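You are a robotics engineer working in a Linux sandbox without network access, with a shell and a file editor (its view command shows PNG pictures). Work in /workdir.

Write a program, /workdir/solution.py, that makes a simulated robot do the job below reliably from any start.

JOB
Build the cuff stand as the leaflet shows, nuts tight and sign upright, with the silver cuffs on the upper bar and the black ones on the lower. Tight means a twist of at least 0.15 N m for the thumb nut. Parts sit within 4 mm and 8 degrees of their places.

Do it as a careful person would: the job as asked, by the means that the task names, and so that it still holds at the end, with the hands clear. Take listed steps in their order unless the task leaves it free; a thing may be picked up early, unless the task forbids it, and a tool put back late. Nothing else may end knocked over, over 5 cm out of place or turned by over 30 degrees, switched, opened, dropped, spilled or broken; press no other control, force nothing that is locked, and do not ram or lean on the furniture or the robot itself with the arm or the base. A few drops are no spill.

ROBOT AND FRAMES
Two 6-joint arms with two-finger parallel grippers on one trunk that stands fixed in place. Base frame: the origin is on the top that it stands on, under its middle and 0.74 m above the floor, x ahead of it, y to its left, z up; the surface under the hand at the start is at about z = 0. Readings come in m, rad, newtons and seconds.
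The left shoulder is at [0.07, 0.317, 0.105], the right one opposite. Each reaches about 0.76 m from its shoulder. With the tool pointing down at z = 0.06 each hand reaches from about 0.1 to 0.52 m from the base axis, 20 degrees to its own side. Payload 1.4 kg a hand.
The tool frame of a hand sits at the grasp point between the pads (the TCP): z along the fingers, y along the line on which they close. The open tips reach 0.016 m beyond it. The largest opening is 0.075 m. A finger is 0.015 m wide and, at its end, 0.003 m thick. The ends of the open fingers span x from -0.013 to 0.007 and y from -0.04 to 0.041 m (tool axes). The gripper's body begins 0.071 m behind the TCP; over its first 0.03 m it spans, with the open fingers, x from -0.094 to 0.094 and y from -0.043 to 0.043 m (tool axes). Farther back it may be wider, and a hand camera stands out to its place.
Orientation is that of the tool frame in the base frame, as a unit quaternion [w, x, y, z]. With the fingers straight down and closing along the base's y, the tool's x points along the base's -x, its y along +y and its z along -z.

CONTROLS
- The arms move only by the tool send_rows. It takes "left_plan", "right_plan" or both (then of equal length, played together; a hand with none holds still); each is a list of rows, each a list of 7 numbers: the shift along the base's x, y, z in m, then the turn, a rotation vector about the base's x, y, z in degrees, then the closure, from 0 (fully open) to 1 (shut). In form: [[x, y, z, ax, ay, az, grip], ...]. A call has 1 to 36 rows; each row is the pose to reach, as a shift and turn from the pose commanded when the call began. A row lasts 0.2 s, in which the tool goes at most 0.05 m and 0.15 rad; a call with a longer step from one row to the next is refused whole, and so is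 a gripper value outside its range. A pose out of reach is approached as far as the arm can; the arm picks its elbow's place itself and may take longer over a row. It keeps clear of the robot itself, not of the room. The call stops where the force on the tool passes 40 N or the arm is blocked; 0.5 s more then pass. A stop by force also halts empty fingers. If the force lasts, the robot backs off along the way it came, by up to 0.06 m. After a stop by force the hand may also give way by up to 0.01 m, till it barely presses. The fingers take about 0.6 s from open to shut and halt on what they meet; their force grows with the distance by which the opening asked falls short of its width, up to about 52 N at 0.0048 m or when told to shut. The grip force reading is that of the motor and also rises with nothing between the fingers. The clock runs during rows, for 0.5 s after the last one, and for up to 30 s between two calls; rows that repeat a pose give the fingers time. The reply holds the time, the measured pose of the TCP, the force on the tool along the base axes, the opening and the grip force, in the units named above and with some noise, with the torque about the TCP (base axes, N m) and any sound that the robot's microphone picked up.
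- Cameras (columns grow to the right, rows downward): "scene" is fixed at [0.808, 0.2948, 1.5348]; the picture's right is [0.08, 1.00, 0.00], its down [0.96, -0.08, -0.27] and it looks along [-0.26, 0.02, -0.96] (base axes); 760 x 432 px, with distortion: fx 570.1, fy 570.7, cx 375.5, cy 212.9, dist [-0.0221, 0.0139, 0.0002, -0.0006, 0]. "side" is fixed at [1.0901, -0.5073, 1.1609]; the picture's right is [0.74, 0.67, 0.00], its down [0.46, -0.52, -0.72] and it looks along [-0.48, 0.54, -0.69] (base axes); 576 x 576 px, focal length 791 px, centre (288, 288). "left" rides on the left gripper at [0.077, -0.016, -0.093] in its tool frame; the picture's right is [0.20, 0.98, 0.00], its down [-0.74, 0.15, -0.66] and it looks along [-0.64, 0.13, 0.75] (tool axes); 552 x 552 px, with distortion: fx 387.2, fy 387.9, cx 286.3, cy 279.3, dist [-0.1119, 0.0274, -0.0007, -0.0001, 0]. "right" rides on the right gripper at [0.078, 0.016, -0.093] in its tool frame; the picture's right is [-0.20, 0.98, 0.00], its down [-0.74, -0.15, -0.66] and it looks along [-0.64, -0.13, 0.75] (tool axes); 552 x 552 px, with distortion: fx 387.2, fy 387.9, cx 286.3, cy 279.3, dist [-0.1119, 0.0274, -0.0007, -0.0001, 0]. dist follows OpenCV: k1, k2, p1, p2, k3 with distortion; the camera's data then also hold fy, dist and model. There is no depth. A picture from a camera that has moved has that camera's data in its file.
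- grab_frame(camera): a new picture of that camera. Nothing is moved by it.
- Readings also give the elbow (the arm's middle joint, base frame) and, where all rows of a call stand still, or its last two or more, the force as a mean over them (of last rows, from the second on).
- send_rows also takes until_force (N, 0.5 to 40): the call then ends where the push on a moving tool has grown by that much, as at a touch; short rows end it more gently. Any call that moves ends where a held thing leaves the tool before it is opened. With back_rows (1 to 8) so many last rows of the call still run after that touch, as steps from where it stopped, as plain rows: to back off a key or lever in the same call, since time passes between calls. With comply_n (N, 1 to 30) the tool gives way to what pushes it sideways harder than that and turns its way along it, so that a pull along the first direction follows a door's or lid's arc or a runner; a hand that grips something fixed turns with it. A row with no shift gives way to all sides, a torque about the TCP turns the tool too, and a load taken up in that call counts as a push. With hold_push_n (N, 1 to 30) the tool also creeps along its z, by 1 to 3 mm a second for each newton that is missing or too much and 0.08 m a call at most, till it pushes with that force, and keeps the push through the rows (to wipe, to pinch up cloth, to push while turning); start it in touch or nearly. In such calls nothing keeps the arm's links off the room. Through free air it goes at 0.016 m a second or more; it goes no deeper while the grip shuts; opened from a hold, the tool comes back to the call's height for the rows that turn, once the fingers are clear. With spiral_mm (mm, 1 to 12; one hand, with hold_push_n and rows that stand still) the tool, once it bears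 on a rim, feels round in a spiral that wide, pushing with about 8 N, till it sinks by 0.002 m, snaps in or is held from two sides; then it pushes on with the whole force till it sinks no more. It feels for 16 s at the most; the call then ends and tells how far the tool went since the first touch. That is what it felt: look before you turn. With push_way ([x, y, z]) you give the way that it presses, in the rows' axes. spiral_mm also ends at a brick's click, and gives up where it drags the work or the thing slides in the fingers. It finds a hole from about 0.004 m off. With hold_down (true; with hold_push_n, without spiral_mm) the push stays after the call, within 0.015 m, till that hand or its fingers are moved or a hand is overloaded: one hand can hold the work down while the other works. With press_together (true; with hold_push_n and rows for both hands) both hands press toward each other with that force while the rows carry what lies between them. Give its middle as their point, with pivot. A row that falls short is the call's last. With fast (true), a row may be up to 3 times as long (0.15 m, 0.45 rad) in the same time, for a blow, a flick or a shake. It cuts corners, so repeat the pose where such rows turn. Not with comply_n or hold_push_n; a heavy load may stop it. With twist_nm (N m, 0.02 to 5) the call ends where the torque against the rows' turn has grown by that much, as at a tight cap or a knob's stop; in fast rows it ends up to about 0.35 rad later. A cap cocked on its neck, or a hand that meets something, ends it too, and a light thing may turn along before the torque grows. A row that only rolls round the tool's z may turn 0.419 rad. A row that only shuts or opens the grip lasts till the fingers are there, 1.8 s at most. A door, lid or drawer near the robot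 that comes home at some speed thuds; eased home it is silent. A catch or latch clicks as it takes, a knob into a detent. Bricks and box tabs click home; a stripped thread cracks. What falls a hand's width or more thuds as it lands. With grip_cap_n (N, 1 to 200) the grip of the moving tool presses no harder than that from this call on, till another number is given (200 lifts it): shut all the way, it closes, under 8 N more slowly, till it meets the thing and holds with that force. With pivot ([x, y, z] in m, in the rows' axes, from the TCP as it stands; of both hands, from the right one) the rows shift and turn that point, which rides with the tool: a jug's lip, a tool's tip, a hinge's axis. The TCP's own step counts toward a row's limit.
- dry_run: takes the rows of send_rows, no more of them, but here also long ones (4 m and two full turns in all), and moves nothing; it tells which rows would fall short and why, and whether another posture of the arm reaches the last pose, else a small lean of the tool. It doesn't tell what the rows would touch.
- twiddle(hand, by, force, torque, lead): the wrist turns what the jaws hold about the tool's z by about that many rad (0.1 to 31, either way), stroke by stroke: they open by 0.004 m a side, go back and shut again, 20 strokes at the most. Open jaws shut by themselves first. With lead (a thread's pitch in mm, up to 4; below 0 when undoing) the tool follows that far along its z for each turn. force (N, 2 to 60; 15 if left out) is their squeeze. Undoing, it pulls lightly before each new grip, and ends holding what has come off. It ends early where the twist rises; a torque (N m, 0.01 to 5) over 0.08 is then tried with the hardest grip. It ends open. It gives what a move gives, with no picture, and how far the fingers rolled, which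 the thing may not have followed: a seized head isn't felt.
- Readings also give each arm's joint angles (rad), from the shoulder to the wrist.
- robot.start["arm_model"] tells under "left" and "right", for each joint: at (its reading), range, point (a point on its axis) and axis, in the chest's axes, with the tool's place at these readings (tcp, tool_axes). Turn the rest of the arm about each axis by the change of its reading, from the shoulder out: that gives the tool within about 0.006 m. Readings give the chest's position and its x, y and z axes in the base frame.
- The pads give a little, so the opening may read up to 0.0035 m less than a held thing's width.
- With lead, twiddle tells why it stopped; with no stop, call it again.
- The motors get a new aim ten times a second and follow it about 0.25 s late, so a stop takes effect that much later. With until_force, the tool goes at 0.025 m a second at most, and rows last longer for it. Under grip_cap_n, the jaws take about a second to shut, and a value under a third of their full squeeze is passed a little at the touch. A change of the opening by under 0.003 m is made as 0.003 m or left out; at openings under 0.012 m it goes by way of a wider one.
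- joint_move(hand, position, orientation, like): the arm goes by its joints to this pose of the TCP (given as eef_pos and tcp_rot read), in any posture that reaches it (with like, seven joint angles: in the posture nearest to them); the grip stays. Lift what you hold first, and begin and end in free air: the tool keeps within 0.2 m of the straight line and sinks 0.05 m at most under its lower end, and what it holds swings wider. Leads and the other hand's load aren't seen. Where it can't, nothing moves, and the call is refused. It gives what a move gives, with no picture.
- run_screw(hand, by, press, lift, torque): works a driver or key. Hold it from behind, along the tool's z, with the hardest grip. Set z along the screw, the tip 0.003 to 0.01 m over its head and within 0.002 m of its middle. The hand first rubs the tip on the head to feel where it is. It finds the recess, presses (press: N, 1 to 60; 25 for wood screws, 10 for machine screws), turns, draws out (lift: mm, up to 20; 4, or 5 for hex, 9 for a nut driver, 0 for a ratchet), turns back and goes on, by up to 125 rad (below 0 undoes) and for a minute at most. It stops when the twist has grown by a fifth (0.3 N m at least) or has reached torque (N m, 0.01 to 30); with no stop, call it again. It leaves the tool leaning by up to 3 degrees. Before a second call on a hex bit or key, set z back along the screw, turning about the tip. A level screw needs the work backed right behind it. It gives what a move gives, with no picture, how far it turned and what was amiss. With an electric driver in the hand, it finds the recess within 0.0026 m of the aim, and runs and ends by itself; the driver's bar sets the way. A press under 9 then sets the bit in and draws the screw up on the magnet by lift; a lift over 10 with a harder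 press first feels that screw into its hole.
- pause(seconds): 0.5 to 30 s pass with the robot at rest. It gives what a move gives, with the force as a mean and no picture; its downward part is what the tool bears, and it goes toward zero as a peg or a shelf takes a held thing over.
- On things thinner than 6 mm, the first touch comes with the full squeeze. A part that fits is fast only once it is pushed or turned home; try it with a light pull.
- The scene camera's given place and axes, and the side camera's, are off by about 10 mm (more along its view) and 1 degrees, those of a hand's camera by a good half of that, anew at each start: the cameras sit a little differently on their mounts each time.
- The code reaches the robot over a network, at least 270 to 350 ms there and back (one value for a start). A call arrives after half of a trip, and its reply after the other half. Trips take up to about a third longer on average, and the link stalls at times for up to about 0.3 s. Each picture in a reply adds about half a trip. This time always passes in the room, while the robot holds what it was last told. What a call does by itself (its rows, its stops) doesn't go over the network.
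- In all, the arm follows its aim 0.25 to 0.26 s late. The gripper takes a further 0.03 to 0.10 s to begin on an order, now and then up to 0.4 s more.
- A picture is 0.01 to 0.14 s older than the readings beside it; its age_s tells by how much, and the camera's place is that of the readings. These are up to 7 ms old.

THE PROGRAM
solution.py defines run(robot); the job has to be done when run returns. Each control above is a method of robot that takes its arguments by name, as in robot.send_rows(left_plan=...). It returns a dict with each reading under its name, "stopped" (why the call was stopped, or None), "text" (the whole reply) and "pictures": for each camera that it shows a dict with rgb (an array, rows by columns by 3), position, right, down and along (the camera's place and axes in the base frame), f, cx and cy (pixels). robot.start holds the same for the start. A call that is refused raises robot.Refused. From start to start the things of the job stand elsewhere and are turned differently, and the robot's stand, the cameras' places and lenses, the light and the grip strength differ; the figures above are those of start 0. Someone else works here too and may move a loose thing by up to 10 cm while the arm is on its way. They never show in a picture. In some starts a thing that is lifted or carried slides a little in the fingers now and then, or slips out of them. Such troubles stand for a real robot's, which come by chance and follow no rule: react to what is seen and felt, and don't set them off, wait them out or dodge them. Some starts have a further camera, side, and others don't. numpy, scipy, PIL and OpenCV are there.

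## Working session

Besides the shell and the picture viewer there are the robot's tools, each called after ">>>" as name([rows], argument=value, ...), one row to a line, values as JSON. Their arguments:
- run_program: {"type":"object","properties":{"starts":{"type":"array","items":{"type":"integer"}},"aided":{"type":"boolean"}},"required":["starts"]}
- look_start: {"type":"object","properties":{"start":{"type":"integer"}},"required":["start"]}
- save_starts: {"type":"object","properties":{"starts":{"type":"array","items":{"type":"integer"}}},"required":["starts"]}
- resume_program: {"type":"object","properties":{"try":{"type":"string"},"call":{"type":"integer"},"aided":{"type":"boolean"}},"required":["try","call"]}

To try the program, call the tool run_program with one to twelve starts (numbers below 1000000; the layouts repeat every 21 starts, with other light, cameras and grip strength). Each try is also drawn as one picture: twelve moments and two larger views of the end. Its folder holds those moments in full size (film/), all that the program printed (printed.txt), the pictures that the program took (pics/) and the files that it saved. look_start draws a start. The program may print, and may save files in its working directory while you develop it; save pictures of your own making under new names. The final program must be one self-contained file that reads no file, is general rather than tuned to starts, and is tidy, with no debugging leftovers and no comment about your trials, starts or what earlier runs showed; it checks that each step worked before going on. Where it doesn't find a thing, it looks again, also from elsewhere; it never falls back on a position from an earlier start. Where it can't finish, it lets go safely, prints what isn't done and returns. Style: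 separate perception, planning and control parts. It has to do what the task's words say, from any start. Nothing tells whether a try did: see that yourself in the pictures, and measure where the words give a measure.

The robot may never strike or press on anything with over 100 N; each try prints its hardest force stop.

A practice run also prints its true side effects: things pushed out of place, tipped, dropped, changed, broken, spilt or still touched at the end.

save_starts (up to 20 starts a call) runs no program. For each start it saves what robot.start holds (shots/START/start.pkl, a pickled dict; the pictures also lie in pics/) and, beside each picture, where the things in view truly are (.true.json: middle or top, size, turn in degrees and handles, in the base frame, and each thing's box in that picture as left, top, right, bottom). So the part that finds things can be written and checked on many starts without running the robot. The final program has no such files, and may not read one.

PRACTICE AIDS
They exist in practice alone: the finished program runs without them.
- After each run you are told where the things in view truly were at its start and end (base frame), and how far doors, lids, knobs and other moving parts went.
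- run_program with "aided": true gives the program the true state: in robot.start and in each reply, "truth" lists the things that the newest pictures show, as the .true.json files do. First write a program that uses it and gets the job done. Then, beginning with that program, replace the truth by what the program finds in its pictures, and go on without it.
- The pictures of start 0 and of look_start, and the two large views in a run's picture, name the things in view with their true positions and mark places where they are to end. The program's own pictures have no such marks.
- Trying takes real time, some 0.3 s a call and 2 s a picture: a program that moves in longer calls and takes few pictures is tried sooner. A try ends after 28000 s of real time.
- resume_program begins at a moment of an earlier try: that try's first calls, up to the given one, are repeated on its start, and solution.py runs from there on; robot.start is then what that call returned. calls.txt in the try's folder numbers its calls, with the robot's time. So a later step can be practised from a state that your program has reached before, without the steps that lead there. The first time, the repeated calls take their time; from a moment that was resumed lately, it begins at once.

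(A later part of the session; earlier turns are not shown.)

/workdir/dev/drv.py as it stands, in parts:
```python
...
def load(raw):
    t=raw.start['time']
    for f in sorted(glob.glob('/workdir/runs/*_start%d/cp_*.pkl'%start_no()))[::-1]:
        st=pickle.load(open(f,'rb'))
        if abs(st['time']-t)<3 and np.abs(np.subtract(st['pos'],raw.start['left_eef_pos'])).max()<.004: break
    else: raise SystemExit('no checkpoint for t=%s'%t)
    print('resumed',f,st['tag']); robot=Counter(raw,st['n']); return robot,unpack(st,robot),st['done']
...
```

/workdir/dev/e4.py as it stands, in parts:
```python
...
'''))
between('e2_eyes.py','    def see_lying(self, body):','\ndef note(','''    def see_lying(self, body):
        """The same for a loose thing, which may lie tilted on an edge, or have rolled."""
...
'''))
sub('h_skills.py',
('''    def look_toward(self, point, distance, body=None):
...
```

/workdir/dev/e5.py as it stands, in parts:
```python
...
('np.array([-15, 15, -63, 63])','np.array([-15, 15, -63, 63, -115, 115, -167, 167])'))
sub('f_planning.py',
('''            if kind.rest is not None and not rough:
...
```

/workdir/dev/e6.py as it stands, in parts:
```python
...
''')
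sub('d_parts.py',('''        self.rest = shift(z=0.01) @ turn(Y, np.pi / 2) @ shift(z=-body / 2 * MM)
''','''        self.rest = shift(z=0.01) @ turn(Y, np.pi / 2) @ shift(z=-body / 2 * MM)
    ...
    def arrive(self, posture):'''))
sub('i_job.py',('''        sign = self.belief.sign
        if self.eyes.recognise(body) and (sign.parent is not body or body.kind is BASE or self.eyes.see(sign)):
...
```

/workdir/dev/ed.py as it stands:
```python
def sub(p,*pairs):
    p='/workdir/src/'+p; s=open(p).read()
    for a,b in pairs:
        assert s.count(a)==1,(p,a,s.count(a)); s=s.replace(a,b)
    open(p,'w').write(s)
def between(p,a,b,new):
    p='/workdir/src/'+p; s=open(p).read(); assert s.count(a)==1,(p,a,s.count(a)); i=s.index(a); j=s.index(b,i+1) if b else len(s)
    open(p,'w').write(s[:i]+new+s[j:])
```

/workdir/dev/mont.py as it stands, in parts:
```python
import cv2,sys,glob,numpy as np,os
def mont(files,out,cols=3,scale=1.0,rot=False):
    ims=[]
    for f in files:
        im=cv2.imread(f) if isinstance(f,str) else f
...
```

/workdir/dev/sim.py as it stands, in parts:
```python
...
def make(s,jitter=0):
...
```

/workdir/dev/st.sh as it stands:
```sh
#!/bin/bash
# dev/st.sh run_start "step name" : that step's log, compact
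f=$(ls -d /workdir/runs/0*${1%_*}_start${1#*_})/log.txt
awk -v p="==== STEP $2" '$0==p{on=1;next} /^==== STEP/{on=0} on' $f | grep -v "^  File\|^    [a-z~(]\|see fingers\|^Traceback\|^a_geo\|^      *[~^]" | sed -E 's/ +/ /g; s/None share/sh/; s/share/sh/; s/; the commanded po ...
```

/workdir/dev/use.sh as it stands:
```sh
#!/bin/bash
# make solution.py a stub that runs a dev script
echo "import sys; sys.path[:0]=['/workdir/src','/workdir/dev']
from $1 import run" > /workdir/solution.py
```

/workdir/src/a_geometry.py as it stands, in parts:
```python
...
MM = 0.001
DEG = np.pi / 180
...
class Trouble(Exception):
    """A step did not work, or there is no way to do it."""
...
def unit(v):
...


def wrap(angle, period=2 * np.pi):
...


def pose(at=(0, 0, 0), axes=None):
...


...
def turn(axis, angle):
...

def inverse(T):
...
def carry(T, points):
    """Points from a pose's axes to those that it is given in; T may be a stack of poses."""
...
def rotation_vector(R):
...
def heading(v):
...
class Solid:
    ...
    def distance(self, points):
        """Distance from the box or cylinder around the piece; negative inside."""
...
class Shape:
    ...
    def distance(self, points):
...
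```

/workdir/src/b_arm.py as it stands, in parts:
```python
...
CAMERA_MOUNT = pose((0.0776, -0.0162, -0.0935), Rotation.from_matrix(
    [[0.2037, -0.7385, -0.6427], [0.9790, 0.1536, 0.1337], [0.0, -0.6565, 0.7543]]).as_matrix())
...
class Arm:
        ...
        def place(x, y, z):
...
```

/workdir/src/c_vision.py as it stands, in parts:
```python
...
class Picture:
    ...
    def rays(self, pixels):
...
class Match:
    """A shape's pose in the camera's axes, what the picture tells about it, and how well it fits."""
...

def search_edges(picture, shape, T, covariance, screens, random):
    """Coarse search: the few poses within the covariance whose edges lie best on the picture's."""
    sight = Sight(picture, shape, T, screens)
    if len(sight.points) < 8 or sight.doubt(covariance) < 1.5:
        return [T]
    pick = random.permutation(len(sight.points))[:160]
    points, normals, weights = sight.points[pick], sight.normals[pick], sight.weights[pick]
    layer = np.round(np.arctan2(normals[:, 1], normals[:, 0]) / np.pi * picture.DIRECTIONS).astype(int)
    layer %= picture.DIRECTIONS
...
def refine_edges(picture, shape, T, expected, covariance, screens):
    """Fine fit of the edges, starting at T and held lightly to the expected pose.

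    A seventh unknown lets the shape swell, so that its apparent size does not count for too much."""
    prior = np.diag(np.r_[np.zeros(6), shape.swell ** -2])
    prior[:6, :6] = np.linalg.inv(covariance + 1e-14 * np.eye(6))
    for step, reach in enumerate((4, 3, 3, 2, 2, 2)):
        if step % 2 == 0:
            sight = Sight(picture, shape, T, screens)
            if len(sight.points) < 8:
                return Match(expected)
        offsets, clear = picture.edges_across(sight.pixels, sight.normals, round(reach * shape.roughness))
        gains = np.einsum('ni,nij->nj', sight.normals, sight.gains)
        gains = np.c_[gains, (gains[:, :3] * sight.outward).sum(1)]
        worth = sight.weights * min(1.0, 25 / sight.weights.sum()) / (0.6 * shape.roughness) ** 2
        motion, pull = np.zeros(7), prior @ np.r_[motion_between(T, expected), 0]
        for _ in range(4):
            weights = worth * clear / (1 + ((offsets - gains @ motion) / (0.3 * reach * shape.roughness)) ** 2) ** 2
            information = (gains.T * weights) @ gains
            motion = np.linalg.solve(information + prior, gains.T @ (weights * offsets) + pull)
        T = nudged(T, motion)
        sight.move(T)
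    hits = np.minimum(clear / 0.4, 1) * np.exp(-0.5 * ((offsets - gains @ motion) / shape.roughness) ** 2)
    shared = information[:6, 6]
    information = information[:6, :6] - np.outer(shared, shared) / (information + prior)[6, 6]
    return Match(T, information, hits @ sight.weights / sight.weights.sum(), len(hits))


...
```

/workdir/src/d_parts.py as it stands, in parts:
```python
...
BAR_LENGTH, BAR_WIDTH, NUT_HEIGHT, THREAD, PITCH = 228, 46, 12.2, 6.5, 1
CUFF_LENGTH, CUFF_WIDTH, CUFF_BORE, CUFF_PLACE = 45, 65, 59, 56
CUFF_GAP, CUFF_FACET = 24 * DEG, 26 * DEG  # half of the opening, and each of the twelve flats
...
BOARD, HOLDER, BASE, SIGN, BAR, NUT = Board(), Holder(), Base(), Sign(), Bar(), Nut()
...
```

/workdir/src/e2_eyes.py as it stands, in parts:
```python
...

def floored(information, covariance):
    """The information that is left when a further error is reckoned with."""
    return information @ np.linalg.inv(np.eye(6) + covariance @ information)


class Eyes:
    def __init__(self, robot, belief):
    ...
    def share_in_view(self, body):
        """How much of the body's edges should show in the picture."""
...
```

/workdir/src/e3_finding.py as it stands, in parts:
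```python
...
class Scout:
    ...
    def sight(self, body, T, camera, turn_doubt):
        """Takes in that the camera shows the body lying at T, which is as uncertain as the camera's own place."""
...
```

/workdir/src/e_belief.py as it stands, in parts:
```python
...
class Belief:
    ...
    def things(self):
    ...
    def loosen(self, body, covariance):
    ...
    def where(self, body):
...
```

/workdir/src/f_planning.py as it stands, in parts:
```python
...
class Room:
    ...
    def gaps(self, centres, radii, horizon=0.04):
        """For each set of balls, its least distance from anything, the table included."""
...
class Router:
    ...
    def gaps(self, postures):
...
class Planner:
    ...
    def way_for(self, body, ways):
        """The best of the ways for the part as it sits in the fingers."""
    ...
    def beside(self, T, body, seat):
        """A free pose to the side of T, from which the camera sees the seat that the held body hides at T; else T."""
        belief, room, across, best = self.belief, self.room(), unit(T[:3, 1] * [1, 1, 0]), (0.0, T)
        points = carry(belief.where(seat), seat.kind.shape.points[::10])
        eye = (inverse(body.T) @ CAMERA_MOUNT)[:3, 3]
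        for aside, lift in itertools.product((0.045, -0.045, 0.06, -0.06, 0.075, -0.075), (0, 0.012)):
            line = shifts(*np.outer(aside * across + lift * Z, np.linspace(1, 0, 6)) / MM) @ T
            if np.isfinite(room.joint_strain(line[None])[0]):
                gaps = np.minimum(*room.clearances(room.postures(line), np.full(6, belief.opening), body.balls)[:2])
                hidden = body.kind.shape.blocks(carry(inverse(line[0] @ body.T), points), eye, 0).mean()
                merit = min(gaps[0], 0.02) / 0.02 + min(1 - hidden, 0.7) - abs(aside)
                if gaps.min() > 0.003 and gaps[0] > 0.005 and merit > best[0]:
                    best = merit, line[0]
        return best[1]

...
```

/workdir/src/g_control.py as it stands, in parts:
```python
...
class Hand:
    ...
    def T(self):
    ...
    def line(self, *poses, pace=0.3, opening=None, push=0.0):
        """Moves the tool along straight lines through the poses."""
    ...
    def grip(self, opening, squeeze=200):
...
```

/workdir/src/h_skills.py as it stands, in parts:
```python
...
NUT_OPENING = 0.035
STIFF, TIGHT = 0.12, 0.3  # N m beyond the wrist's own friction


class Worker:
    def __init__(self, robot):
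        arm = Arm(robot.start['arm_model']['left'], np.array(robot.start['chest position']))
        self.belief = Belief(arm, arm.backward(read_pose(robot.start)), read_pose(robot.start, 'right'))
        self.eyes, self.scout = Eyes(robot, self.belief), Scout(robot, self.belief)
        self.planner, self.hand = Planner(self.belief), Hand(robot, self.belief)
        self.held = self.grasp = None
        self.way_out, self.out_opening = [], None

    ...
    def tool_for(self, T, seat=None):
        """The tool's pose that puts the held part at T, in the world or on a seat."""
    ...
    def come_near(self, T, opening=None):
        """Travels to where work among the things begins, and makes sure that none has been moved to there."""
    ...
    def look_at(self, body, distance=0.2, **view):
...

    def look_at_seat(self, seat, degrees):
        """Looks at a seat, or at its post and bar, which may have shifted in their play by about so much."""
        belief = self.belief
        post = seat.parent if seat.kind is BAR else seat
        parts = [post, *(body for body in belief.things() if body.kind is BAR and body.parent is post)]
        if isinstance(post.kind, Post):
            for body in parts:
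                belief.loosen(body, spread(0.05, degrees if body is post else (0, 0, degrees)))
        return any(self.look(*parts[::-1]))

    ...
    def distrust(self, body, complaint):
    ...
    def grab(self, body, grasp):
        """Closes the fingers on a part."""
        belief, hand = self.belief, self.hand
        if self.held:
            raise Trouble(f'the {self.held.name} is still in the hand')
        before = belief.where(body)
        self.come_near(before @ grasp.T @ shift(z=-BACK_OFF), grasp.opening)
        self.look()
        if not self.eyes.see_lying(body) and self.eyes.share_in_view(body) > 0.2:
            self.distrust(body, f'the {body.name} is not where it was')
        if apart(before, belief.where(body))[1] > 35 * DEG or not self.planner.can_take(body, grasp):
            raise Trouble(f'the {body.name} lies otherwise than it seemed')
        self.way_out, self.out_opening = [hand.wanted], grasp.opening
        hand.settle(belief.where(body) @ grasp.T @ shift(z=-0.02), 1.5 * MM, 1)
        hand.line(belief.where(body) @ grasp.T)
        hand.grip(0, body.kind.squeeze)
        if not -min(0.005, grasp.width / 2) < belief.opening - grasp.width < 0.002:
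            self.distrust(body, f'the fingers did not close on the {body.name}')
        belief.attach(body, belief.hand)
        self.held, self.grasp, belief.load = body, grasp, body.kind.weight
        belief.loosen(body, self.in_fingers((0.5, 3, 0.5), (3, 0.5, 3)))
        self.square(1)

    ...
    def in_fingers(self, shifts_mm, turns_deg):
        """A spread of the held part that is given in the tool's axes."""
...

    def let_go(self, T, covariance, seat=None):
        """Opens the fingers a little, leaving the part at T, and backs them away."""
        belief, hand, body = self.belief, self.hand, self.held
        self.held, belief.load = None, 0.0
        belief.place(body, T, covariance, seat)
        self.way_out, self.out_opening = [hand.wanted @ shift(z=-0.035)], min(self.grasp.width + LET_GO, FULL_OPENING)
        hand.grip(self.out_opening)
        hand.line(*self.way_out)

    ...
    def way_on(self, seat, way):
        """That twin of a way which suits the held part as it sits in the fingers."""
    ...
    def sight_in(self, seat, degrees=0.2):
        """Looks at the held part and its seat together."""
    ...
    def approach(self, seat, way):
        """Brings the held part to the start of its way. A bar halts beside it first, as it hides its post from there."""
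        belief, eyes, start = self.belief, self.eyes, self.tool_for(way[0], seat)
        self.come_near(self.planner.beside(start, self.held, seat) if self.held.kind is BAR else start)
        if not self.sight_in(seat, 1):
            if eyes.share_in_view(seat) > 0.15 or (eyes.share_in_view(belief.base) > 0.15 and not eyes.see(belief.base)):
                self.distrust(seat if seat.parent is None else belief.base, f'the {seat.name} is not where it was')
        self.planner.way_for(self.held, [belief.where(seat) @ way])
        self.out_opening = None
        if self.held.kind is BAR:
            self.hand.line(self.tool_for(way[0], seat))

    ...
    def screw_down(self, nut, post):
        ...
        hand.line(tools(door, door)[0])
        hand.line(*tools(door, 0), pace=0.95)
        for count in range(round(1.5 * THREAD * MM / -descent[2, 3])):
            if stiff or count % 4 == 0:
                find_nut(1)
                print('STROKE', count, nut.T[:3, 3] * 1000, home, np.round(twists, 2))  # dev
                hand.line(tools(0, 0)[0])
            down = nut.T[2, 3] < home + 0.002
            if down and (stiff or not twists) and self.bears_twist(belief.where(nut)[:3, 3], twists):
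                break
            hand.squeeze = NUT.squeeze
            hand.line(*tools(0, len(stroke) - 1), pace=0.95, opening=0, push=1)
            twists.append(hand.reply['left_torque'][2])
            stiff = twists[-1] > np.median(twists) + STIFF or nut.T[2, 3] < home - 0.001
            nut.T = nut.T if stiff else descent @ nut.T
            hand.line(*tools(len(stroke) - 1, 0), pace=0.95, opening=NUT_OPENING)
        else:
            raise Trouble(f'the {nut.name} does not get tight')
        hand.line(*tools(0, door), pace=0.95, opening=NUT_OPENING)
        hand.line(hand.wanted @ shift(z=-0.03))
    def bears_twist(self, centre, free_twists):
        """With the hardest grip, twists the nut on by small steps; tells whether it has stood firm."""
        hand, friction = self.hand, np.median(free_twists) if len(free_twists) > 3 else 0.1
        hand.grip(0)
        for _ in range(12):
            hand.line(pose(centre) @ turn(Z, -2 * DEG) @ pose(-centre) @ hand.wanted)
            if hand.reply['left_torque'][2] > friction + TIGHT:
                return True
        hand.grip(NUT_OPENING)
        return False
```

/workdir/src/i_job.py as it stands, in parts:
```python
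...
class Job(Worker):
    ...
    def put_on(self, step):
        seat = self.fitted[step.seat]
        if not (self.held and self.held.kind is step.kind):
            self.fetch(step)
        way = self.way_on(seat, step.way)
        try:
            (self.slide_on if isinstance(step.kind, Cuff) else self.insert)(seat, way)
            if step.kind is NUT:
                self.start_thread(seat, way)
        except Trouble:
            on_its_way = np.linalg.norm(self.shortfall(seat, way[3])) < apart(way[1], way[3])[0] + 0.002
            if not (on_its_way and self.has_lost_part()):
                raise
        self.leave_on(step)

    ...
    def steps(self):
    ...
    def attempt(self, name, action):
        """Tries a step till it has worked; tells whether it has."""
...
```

```bash
cd /workdir && python3 dev/ov.py 47_133 3 0.75 258 262 272 458 $(bash dev/st.sh 47_133 "upper bar" | grep PIC | tail -6 | head -2 | awk '{print $2}'); python3 - <<'EOF'
import pickle
for n in (258,262,272,293,314,458,490):
    try: T=pickle.load(open('/workdir/runs/047_start133/v_%03d.pkl'%n,'rb'))
    except Exception as e: print(n,e); continue
    print(n,[(t['name'],t['centre'],t['yaw'],t['tilt']) for t in T['truth'] if t['name'] in('tall post','stand base') or (t['name']=='velvet bar' and t['centre'][2]>.15)])
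EOF
bash dev/st.sh 47_133 "upper bar" | grep -v "^ >" | grep -v "see bar\|^off" | sed -n '38,170p' | cut -c1-130 | grep -v "PIC\|see tall post True sh 0.99 n [12][0-9] \|see tall post True sh 1.00 n [12][0-9] "
```

```text
258 [('stand base', [0.341, 0.351, 0.022], -45.0, 0), ('velvet bar', [0.349, 0.358, 0.269], -42.0, 5), ('tall post', [0.377, 0.388, 0.126], -45.0, 0)]
262 [('stand base', [0.341, 0.351, 0.022], -45.0, 0), ('velvet bar', [0.379, 0.388, 0.263], -44.0, 1), ('tall post', [0.377, 0.388, 0.126], -45.0, 0)]
272 [('stand base', [0.341, 0.351, 0.022], -45.0, 0), ('velvet bar', [0.386, 0.382, 0.263], -42.0, 2), ('tall post', [0.377, 0.388, 0.126], -45.0, 0)]
293 [('stand base', [0.341, 0.351, 0.022], -45.0, 0), ('velvet bar', [0.385, 0.381, 0.261], -42.0, 3), ('tall post', [0.378, 0.388, 0.126], -45.0, 0)]
314 [('stand base', [0.341, 0.351, 0.022], -45.0, 0), ('velvet bar', [0.388, 0.383, 0.262], -42.0, 3), ('tall post', [0.378, 0.388, 0.126], -45.0, 0)]
458 [('stand base', [0.341, 0.351, 0.022], -45.0, 0), ('velvet bar', [0.424, 0.417, 0.273], -37.0, 5), ('tall post', [0.378, 0.388, 0.126], -45.0, 0)]
490 [Errno 2] No such file or directory: '/workdir/runs/047_start133/v_490.pkl'
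entered 4.0 0.0 [4.2 2.45 4.44]
entered 0.0 0.0 [1.97 2.86 4.45]
entered -2.0 1.5 [0.34 1.37 4.49]
entered 2.0 -1.5 [3.63 3.04 4.55]
entered 2.0 1.5 [2.8 3. 4.5]
entered -2.0 -1.5 [4.22 3.46 4.64]
upper bar: the bar does not go in
direct 3.0338314774283
 see tall post False sh 0.00 n 0 off [0. 0. 0. 0. 0. 0.] sd [1.1 1.3 0.7 1.1 1.5 1.6]
 see tall post True sh 0.99 n 31 off [0.2 1.2 0.3 0.5 0.5 1.3] sd [1. 1.2 0.7 1.1 1.6 1.6]
entered 0.0 0.0 [1.96 2.15 4.64]
 see tall post True sh 0.99 n 30 off [0.4 1.7 0.4 0.2 0.4 0.7] sd [1. 1.2 0.7 0.4 1.5 1.4]
entered -2.0 0.0 [2.96 4.21 4.91]
 see tall post True sh 0.99 n 31 off [0.4 1.5 0.4 0.3 0.1 0.7] sd [1. 1.2 0.7 0.4 1.5 1.4]
entered 2.0 0.0 [3.3 4.1 4.71]
 see tall post True sh 0.99 n 30 off [0.3 0.3 0.2 0.3 0.1 0.4] sd [1. 1.2 0.7 0.4 1.5 1.3]
entered 0.0 1.5 [3.67 4.43 4.79]
entered 0.0 -1.5 [3.49 4.04 4.61]
entered -4.0 0.0 [3.21 4.99 4.52]
 see tall post True sh 0.99 n 31 off [0.6 1.3 0.4 0.3 -0. 0.9] sd [1. 1.2 0.7 0.4 1.5 1.4]
entered 4.0 0.0 [2.42 1.98 4.59]
 see tall post True sh 0.99 n 31 off [0.4 0.2 0.2 0.2 0.2 0.4] sd [1. 0.9 0.7 0.4 1.5 1.3]
entered 0.0 0.0 [0.88 3.77 4.32]
 see tall post True sh 0.99 n 34 off [0.3 -0. 0.1 0.2 0.1 0.2] sd [1.1 1.1 0.7 0.4 1.5 1.4]
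 see tall post True sh 0.99 n 30 off [0.4 0.8 0.3 0.1 0.3 0.3] sd [1. 0.9 0.7 0.4 1.5 1.4]
entered -2.0 1.5 [2.15 2.43 4.59]
entered 2.0 -1.5 [0.58 0.93 4.13]
 see tall post True sh 0.99 n 30 off [0.4 0.9 0.3 0.3 -0. 0.5] sd [1. 1.1 0.7 0.4 1.5 1.4]
entered 2.0 1.5 [4.74 3.32 4.95]
entered -2.0 -1.5 [0.67 3.21 4.35]
upper bar: the bar does not go in
direct 2.8181867433624848
 see tall post False sh 0.39 n 280 off [-0.2 0. -0.5 0.9 -3.9 1.7] sd [1.1 1.2 0.7 1.1 1.8 1.7]
upper bar: the tall post is not where it was
 see tall post True sh 0.76 n 242 off [-0.6 -2.3 -0.2 0.6 -4. -7.8] sd [12.8 12.1 1.2 1.5 2. 5.4]
 see tall post True sh 0.87 n 30 off [2.2 2.4 0.2 0.2 -0.1 1.9] sd [2.1 1.6 0.7 0.4 0.7 1.]
 see tall post True sh 0.89 n 34 off [1.6 0.2 0.1 0.2 0. 1.2] sd [2. 1.2 0.7 0.4 0.7 0.8]
 see tall post True sh 0.97 n 32 off [1.4 0.4 0.1 0.1 0.1 1.1] sd [1.9 0.9 0.7 0.4 0.8 0.7]
entered 0.0 0.0 [-0.17 -1.28 0.12]
 see tall post True sh 0.99 n 33 off [0. 0.6 0.1 -1.4 -0.2 0.2] sd [1.9 1.3 0.7 0.6 0.9 0.8]
home [7.43 -0.31 44.31]
 see tall post True sh 0.98 n 31 off [0.1 0.2 0. -1.1 -0.1 0.1] sd [1.9 1.1 0.7 0.6 1. 0.9]
home [6.96 -0.77 44.54]
 see tall post True sh 0.96 n 35 off [-0.4 -1.6 -0.2 1.4 -0.7 0.5] sd [1.9 1.3 0.7 0.4 1. 0.9]
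 see tall post True sh 0.96 n 30 off [0.4 1.5 0.4 0.6 0.5 1.] sd [1.9 1.2 0.7 0.4 1. 0.8]
entered -2.0 0.0 [-1.13 -1.42 0.]
 see tall post True sh 0.83 n 64 off [-0.4 -0.5 -0.4 0.5 0.2 -0.2] sd [1.8 1.2 0.7 0.6 1.1 0.9]
home [-0.97 0.07 -0.05]
 see tall post True sh 0.71 n 53 off [-0.2 0.5 0.2 0.3 0.1 0.1] sd [1.5 1. 0.4 0.4 0.5 0.9]
fitted [-0.11 0.19 0.06 0.34 -0. 0.22]
== CHECKPOINT upper bar call 504 t 997.9 cpu 228
```

View /workdir/dev/m.png

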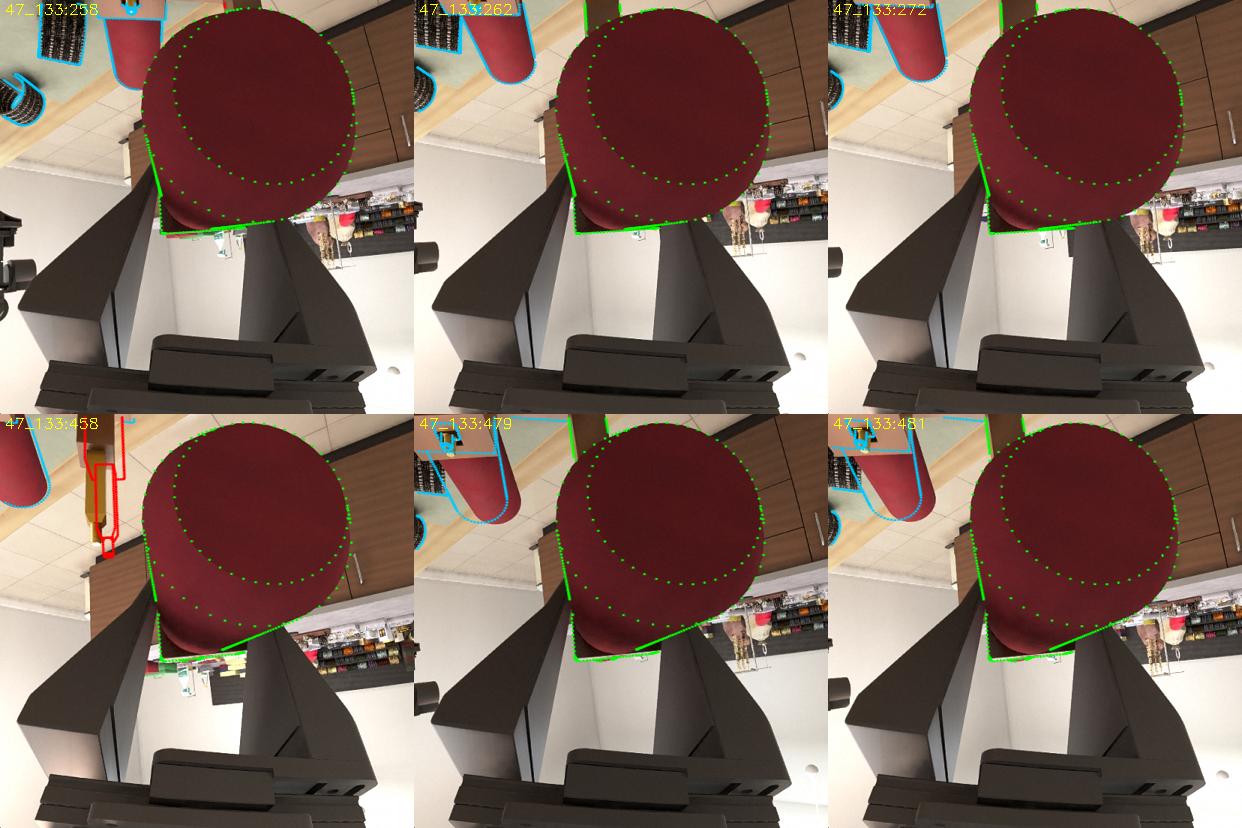

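```bash
cd /workdir && cp -r src old/src_047 && cd dev && cat ed.py | head -20 && python3 - <<'EOF'
from ed import *
sub('h_skills.py',
("STIFF, TIGHT = 0.12, 0.3  # N m beyond the wrist's own friction\n",
 "STIFF, TIGHT = 0.12, 0.3  # N m beyond the wrist's own friction\nPOST_PLAY = 6.5 * DEG     # how far a post can turn in its hole, from stop to stop\n"),
("        self.held = self.grasp = None\n", "        self.held = self.grasp = self.first_opening = None\n"),
("        self.held, self.grasp, belief.load = body, grasp, body.kind.weight\n        belief.loosen(body, self.in_fingers((0.5",
 "        self.held, self.grasp, self.first_opening, belief.load = body, grasp, belief.opening, body.kind.weight\n        belief.loosen(body, self.in_fingers((0.5"),
("""    def let_go(self, T, covariance, seat=None):""",
'''    def check_grip(self):
        """A part that has slid off the faces it was taken by is no longer fit to be put in place."""
        if self.first_opening - self.belief.opening > 0.0025:
            raise Trouble(f'the {self.held.name} has slid too far in the fingers')

    def let_go(self, T, covariance, seat=None):'''),
("""        belief, eyes, start = self.belief, self.eyes, self.tool_for(way[0], seat)
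        self.come_near(self.planner.beside(start, self.held, seat) if self.held.kind is BAR else start)
        if not self.sight_in(seat, 1):
            if eyes.share_in_view(seat) > 0.15 or (eyes.share_in_view(belief.base) > 0.15 and not eyes.see(belief.base)):
                self.distrust(seat if seat.parent is None else belief.base, f'the {seat.name} is not where it was')
        self.planner.way_for(self.held, [belief.where(seat) @ way])
""",
"""        belief, eyes, footing = self.belief, self.eyes, seat if seat.parent is None else self.belief.base
        for confirmed in (False, True):
            start = self.tool_for(way[0], seat)
            self.come_near(self.planner.beside(start, self.held, seat) if self.held.kind is BAR else start)
            if self.sight_in(seat, 1) or confirmed:
                break
            if eyes.share_in_view(seat) < 0.15 and (eyes.share_in_view(footing) < 0.15 or eyes.see(footing)):
                break
            self.look_at(seat)
            if not (self.look_at_seat(seat, 3) or eyes.see(footing)):
                self.distrust(footing, f'the {seat.name} is not where it was')
        self.planner.way_for(self.held, [belief.where(seat) @ way])
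"""),
("""            if down and (stiff or not twists) and self.bears_twist(belief.where(nut)[:3, 3], twists):
                break
""",
"""            if down and (stiff or not twists) and self.bears_twist(belief.where(nut)[:3, 3], twists):
                self.straighten(post, belief.where(nut)[:3, 3])
                break
"""),
("""            hand.line(pose(centre) @ turn(Z, -2 * DEG) @ pose(-centre) @ hand.wanted)
""","""            hand.line(swung(hand.wanted, centre, -2 * DEG))
"""),
("""        hand.grip(NUT_OPENING)
        return False
""",
'''        hand.grip(NUT_OPENING)
        return False

    def straighten(self, post, centre):
        """Tightening has turned the post to its stop. With the fingers on the nut, turns it till its bar lies straight."""
        belief, hand, start = self.belief, self.hand, self.hand.wanted
        angle = unwound = rotation_vector(hand.T[:3, :3] @ start[:3, :3].T)[2]
        for _ in range(4):
            hand.line(swung(start, centre, angle))
            self.look_at_seat(post, 3)
            skew = wrap(heading(belief.between(belief.base, self.bars_on(post)[0]).T[:3, 0]), np.pi)
            print('skew', round(angle / DEG, 1), round(skew / DEG, 1), hand.reply['left_torque'])  # dev
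            angle, before = np.clip(angle - skew, -POST_PLAY, unwound + POST_PLAY), angle
            if abs(angle - before) < 1 * DEG:
                break
'''),
("""        parts = [post, *(body for body in belief.things() if body.kind is BAR and body.parent is post)]
""","""        parts = [post, *self.bars_on(post)]
"""),
("""    def look_at_seat(self, seat, degrees):""",
'''    def bars_on(self, post):
        return [body for body in self.belief.things() if body.kind is BAR and body.parent is post]

    def look_at_seat(self, seat, degrees):'''),
)
sub('i_job.py',
("""        way = self.way_on(seat, step.way)
        try:
""","""        self.check_grip()
        way = self.way_on(seat, step.way)
        try:
"""))
sub('h_skills.py',("""        self.planner.way_for(self.held, [belief.where(seat) @ way])
        self.out_opening = None
""","""        self.planner.way_for(self.held, [belief.where(seat) @ way])
        self.out_opening = None
"""))
sub('f_planning.py',
("""        points = carry(belief.where(seat), seat.kind.shape.points[::10])
""","""        points = seat.kind.shape.points[::5]
        points = carry(belief.where(seat), points[points[:, 2] > (seat.kind.body - 15) * MM])
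"""),
("""                merit = min(gaps[0], 0.02) / 0.02 + min(1 - hidden, 0.7) - abs(aside)
""","""                rays = carry(inverse(line[0] @ CAMERA_MOUNT), points)
                shown = ~hidden & (np.abs(rays[:, :2]).max(1) < 0.68 * rays[:, 2])
                merit = min(gaps[0], 0.02) / 0.02 + 2 * min(shown.mean(), 0.8) - abs(aside)
"""),
("eye, 0).mean()\n","eye, 0)\n"))
sub('d_parts.py',("CUFF_LENGTH, CUFF_WIDTH, CUFF_BORE, CUFF_PLACE = 45, 65, 59, 56","CUFF_LENGTH, CUFF_WIDTH, CUFF_BORE, CUFF_PLACE = 45, 65, 59, 55.3"))
EOF
grep -n "^def \|^class " ../src/a_geometry.py; sed -n '/^def wrap/,/^def [a-v]/p' ../src/a_geometry.py; grep -n "swell" ../src/*.py
```

```text
def sub(p,*pairs):
    p='/workdir/src/'+p; s=open(p).read()
    for a,b in pairs:
        assert s.count(a)==1,(p,a,s.count(a)); s=s.replace(a,b)
    open(p,'w').write(s)
def between(p,a,b,new):
    p='/workdir/src/'+p; s=open(p).read(); assert s.count(a)==1,(p,a,s.count(a)); i=s.index(a); j=s.index(b,i+1) if b else len(s)
    open(p,'w').write(s[:i]+new+s[j:])
15:class Trouble(Exception):
23:def unit(v):
28:def wrap(angle, period=2 * np.pi):
32:def pose(at=(0, 0, 0), axes=None):
40:def shift(x=0.0, y=0.0, z=0.0):
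44:def turn(axis, angle):
48:def inverse(T):
52:def carry(T, points):
59:def rotation_vector(R):
67:def nudged(T, motion):
71:def motion_between(A, B):
77:def blend(A, B, share):
81:def apart(A, B):
87:def heading(v):
91:def lean(T):
96:def spread(shifts, turns):
101:class Solid:
139:def box(xs, ys, zs, rounding=0.0):
150:def prism(sides, levels, axis=2):
158:def outline(corners, normal, closed=True):
165:def rectangle(x, y, width, depth, z, up=1):
170:def circle(diameter, z, up=1):
175:class Shape:
218:class Ring(Shape):
def wrap(angle, period=2 * np.pi):
    return (angle + period / 2) % period - period / 2


def pose(at=(0, 0, 0), axes=None):
../src/a_geometry.py:179:    def __init__(self, solids, marks=(), spacing=2.0, edges=None, bare=False, swell=0.15):
../src/a_geometry.py:180:        self.solids, self.bare, self.swell = list(solids), bare, swell * MM
../src/a_geometry.py:228:        super().__init__([prism(24, [(-length / 2, width), (length / 2, width)], 0)], edges=edges, spacing=3, swell=0.4)
../src/b_arm.py:138:    return Shape(solids), Shape(solids, edges=edges, spacing=1.5, bare=True, swell=0.001)
../src/c_vision.py:236:    A seventh unknown lets the shape swell, so that its apparent size does not count for too much."""
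../src/c_vision.py:237:    prior = np.diag(np.r_[np.zeros(6), shape.swell ** -2])
```

```bash
cd /workdir/dev && python3 - <<'EOF'
from ed import *
sub('a_geometry.py',("def inverse(T):",'''def swung(T, centre, angle):
    """The pose, turned about the upright through a point."""
    return pose(centre) @ turn(Z, angle) @ pose(-centre) @ T


def inverse(T):'''))
sub('h_skills.py',("""        self.planner.way_for(self.held, [belief.where(seat) @ way])
""","""        self.check_grip()
        self.planner.way_for(self.held, [belief.where(seat) @ way])
"""))
sub('e2_eyes.py',('''def floored(information, covariance):
    """The information that is left when a further error is reckoned with."""
    return information @ np.linalg.inv(np.eye(6) + covariance @ information)


''',''))
sub('c_vision.py',('''def search_edges(picture''','''def floored(information, covariance):
    """The information that is left when a further error is reckoned with."""
    return information @ np.linalg.inv(np.eye(6) + covariance @ information)


def search_edges(picture'''),
("""    A seventh unknown lets the shape swell, so that its apparent size does not count for too much.\"\"\"""",
"""    A seventh unknown lets the shape swell, so that its apparent size does not count for too much.
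    A small piece of the outline tells next to nothing about the distance.\"\"\""""),
("""    return Match(T, information, hits""","""    if len(hits) < 45:
        ray = np.r_[unit(sight.points.mean(0) - inverse(T)[:3, 3]), 0, 0, 0]
        information = floored(information, np.outer(ray, ray) * 0.015 ** 2)
    return Match(T, information, hits"""))
EOF
grep -n "CUFF_PLACE" ../src/*.py; cd /workdir; for d in runs/047_*; do grep -h "^      see .* True share" $d/log.txt | awk '{for(i=1;i<=NF;i++) if($i=="n") n=$(i+1); if(n<45) print $2, ($3=="True"?"":$3)}'; done | sort | uniq -c
```

```text
../src/d_parts.py:13:CUFF_LENGTH, CUFF_WIDTH, CUFF_BORE, CUFF_PLACE = 45, 65, 59, 55.3
../src/d_parts.py:223:    return shifts(x=side * np.array([clear + 20, clear + 6, clear - 40, CUFF_PLACE, CUFF_PLACE]),
     17 bar 
      4 base 
      3 black cuff
      2 nut 
     73 short post
     12 sign 
      7 silver cuff
    127 tall post
```

```bash
cd /workdir && cat dev/sim.py | cut -c1-200; cat dev/simall.sh
```

```text
"""dev only: runs the real job code without physics or pictures, to test the planning. python3 dev/sim.py [-v] layouts..."""
import os; os.environ['OMP_NUM_THREADS']=os.environ['OPENBLAS_NUM_THREADS']='1'
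from aid import *
import g_control; g_control.VERBOSE=False
from i_job import *
from p1 import layout,fill
from truth import start
import traceback,io,contextlib
POOLS={}
def make(s,jitter=0):
    class R: pass
    r=R(); r.start=start(s%21); job=Job(r); b=job.belief; h=job.hand; job.planner.pools=POOLS
    rnd=np.random.default_rng(s); b.errors*=0; fill(b,s%21)
    if s>=21:
        job.planner.random=rnd; b.errors[0]=rnd.standard_normal(6)*b.OFFSET_DOUBT; b.foot.T=b.foot.T@shift(*rnd.standard_normal(2)*.006)
        for x in rnd.permutation([x for x in b.stock if x.kind not in(HOLDER,BASE)])[:2]:
            for _ in range(50):
                T=shift(*rnd.uniform(-.07,.07,2))@x.T; c=carry(inverse(b.board.T)@T,x.kind.shape.corners)
                if job.planner.room(x).side_gaps(x.kind,T[None])[0]>.005 and (np.abs(c[:,:2])<[.42,.17]).all(): x.T=T; break
    b.P*=1e-4
    for x in b.stock: x.state=SIGHTED
    job.t=0; job.pics=0; job.drag=None
    def play(readings,opening=None,push=0.,midway=False):
        q=np.array(readings); job.t+=.2*len(q)+.9
        if (np.minimum(q-b.arm.limits[:,0],b.arm.limits[:,1]-q)<0).any(): raise Trouble('JOINT LIMIT')
        if (b.arm.own_gap(q)<0).any(): raise Trouble('SELF')
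        if opening is not None:
            h.asked_opening=opening
            b.opening=opening if opening>0 else job.width
        h.target=b.posture=q[-1]; tight=[x for x in b.things() if x.kind is NUT and x.parent not in(None,b.hand) and apart(b.where(x),h.T)[0]<.03]
        tz=.5 if tight and tight[0].T[2,3]<(tight[0].parent.kind.body+52.2)*MM else .08
        h.reply={'left_torque':[0,0,tz],'time':job.t}
    h.play=play; job.width=.02
    class E:
        def snap(s): job.pics+=1
        def see_fingers(s): pass
        def share_in_view(s,x): return 1.
        def see(s,x,*a,**k): b.P*=1e-4; return True
        see_lying=recognise=see
    job.eyes=E(); job.scout.notice_moves=lambda:None; job.scout.search=lambda *a:None
    grab,cb,sd,db=job.grab,job.carry_base,job.screw_down,job.drag_base
    def grab2(body,grasp): job.width=grasp.width-.001; grab(body,grasp)
    def cb2(plan): job.width=plan.grasp.width; print('carry',plan.cost); cb(plan)
    def db2(plan): job.width=0; print('carry-drag',plan.cost); db(plan._replace(way=[plan.way[0],plan.way[-1]@pose(-.02*unit((inverse(plan.way[-1])@plan.way[0])[:3,3])*-1)]))
    def sd2(*a): job.width=.023; sd(*a)
    job.grab,job.carry_base,job.screw_down,job.drag_base=grab2,cb2,sd2,db2
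    return job
if __name__=='__main__':
  V='-v' in sys.argv
  for s in [int(a) for a in sys.argv[1:] if a!='-v']:
    job=make(s); b=job.belief; t0=time.time(); out=io.StringIO(); res='OK'
    with contextlib.redirect_stdout(out):
        for name,f in job.steps()[:-1]+[('out',job.withdraw)]:
            print('@'+name.replace(' ','_'))
            if not job.attempt(name,f): res='FAIL'; break
    if V: print(out.getvalue())
    W=b.base.T; v=W[:3,3]-b.arm.foot; L=out.getvalue().split('\n')
    log=' '.join(l if not l[-1].isdigit() else ' '.join(l.split()[:-1])+' %.1f'%float(l.split()[-1]) for l in L if l.startswith(('@','direct','detour','aside','carry'))).replace('direct ','').replace(
    for a in('@finding_the_parts ','@placing_the_base ','@making_room ',' @out'): log=log.replace(a,'')
    print(s,res,'| r %.2f brg %.0f rel %.0f'%(np.linalg.norm(v[:2]),heading(v)/DEG,wrap(heading(W[:3,1])-heading(v))/DEG),'%.0fs cpu %.0fs |'%(job.t,time.time()-t0),log,[l[20:60] for l in L if l.start
#!/bin/bash
cd /workdir; printf '%s\n' "$@" | xargs -P2 -n3 python3 dev/sim.py 2>&1 | sort -n | sed -e 's/sunk 0.0 //; s/@first_/@1/g; s/@second_/@2/g; s/_cuff//g; s/_post//g; s/lower_/l/g; s/upper_/u/g; s/inf \//\//g'
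```

```bash
cd /workdir && cat > dev/t39.py <<'EOF'
from sim import *
job=make(int(sys.argv[1])); b=job.belief; cnt=[0]
si=job.sight_in
def si2(seat,degrees=.2):
    r=si(seat,degrees)
    if degrees==1: cnt[0]+=1; print('approach',cnt[0]); return cnt[0]%2==0
    return r
job.sight_in=si2
st=job.straighten
def st2(post,c):
    bar=job.bars_on(post)[0]; bar.T=bar.T@turn(Z,-.03); st(post,c); bar.T=bar.T@turn(Z,.03)
job.straighten=st2
be=job.planner.beside
def be2(T,body,seat):
    R=be(T,body,seat); print('beside',np.round((R-T)[:3,3]*1000)); return R
job.planner.beside=be2
for name,f in job.steps()[:-1]:
    print('@'+name)
    if not job.attempt(name,f): print('FAIL'); break
EOF
(python3 dev/t39.py 7 > dev/o1.txt 2>&1 & python3 dev/t39.py 3 > dev/o2.txt 2>&1; wait); for f in dev/o1.txt dev/o2.txt; do grep -v "^off\|^STROKE\|^home\|^entered\|^fitted\|^ *[0-9]" $f | cut -c1-100 | tr '\n' ';' | cut -c1-2500; echo; done
```

```text
@finding the parts;@placing the base;carry 11.482125307690087;sunk 0.008000000000000021;@making room;aside nut inf 3.3207009756360177;@sign;direct 0.28715877582058974;approach 1;approach 2;@short post;direct inf;detour 3.4173432683195637;direct 1.8970240974555;approach 3;approach 4;@tall post;direct inf;detour 2.5942916504602227;direct 1.565053160330309;approach 5;approach 6;@lower bar;direct 1.1023086748011974;beside [-41. -63.   0.];approach 7;beside [-41. -63.   0.];approach 8;@upper bar;direct 4.068852144839362;detour 3.353849645866836;beside [25. 38.  0.];approach 9;beside [25. 38.  0.];approach 10;@lower nut;direct 0.8828636493443769;approach 11;approach 12;skew 0.0 -1.7 [0, 0, 0.5];skew 1.7 -1.7 [0, 0, 0.5];skew 3.4 -1.7 [0, 0, 0.5];skew 5.2 -1.7 [0, 0, 0.5];@upper nut;direct 1.7443630403436896;approach 13;approach 14;skew 0.0 -1.7 [0, 0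, 0.5];skew 1.7 -1.7 [0, 0, 0.5];skew 3.4 -1.7 [0, 0, 0.5];skew 5.2 -1.7 [0, 0, 0.5];@first silver cuff;direct 1.9988074713179835;approach 15;approach 16;@second silver cuff;direct 2.2751262383999142;approach 17;approach 18;@first black cuff;direct 1.5425568587411818;approach 19;approach 20;@second black cuff;direct inf;detour 2.7822792634744093;direct 2.034284438994295;approach 21;approach 22;

@finding the parts;@placing the base;carry 11.480066631321332;sunk 0.00799999999999991;@making room;aside black cuff inf 2.7083816691393867;@sign;direct 0.37659889034876404;approach 1;approach 2;@short post;direct inf;detour 3.316162803873859;direct 1.968258060742111;approach 3;approach 4;@tall post;direct inf;detour 3.8941880962588318;direct 2.4553222129514563;approach 5;approach 6;@lower bar;direct 1.2235242679948337;beside [-31.  33.   0.];approach 7;beside [-31.  33.   0.];approach 8;@upper bar;direct 2.258516521253627;beside [ 31. -33.   0.];approach 9;upper bar: there is no place to look from;Traceback (most recent call last):;  File "/workdir/src/i_job.py", line 235, in attempt;    action();    ~~~~~~^^;  File "/workdir/src/i_job.py", line 199, in fit;    self.put_on(step);    ~~~~~~~~~~~^^^^^^;  File "/workdir/src/i_job.py", line 145, in put_on;    (self.slide_on if isinstance(step.kind, Cuff) else self.insert)(seat, way);    ~~~~~~~~~~~~~~~~~~~~~~~~~~~~~~~~~~~~~~~~~~~~~~~~~~~~~~~~~~~~~~~^^^^^^^^^^^;  File "/workdir/src/h_skills.py", line 308, in insert;    self.approach(seat, way);    ~~~~~~~~~~~~~^^^^^^^^^^^;  File "/workdir/src/h_skills.py", line 284, in approach;    self.look_at(seat);    ~~~~~~~~~~~~^^^^^^;  File "/workdir/src/h_skills.py", line 85, in look_at;    self.look_toward(carry(self.belief.where(body), body.kind.shape.corners.mean(0)), distance, body;    ~~~~~~~~~~~~~~~~^^^^^^^^^^^^^^^^^^^^^^^^^^^^^^^^^^^^^^^^^^^^^^^^^^^^^^^^^^^^^^^^^^^^^^^^^^^^^^^^;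  File "/workdir/src/h_skills.py", line 81, in look_toward;    self.travel(self.planner.viewpoint(point, self.hand.posture, distance, body, self.held_balls(), ;                ~~~~~~~~~~~~~~~~~~~~~~^^^^^^^^^^^^^^^^^^^^^^^^^^^^^^^^^^^^^^^^^^^^^^^^^^^^^^^^^^^^^^;  File "/workdir/src/f_planning.py", line 520, in viewpoint;    raise Trouble('there is no place to look from');a_geometry.Trouble: there is no place to look from;direct 2.3665507953054377;beside [ 31. -33.   0.];approach 10;@lower nut;direct 1.2929036602618935;approach 11;approach 12;skew 0.0 -1.7 [0, 0, 0.5];skew 1.7 -1.7 [0, 0, 0.5];skew 3.4 -1.7 [0, 0, 0.5];skew 5.2 -1.7 [0, 0, 0.5];@upper nut;direct inf;detour 3.0405657257968874;direct 1.1393681880491289;approach 13;approach 14;skew 0.0 -1.7 [0, 0, 0.5];skew 1.7 -1.7 [0, 0, 0.5];skew 3.4 -1.7 [0, 0, 0.5];skew 5.2 -1.7 [0, 0, 0.5];@first silver cuff;direct 2.3036739697214745;approach 15;approach 16;@second silver cuff;direct 1.6511777926579634;approach 17;approach 18;@first black
```

```bash
cd /workdir && sed -i 's/            self.look_at(seat)$/            self.look_at(seat, 0.26)/' src/h_skills.py && grep -n "look_at(seat" src/h_skills.py && bash dev/use.sh x3
```

```text
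284:            self.look_at(seat, 0.26)
```

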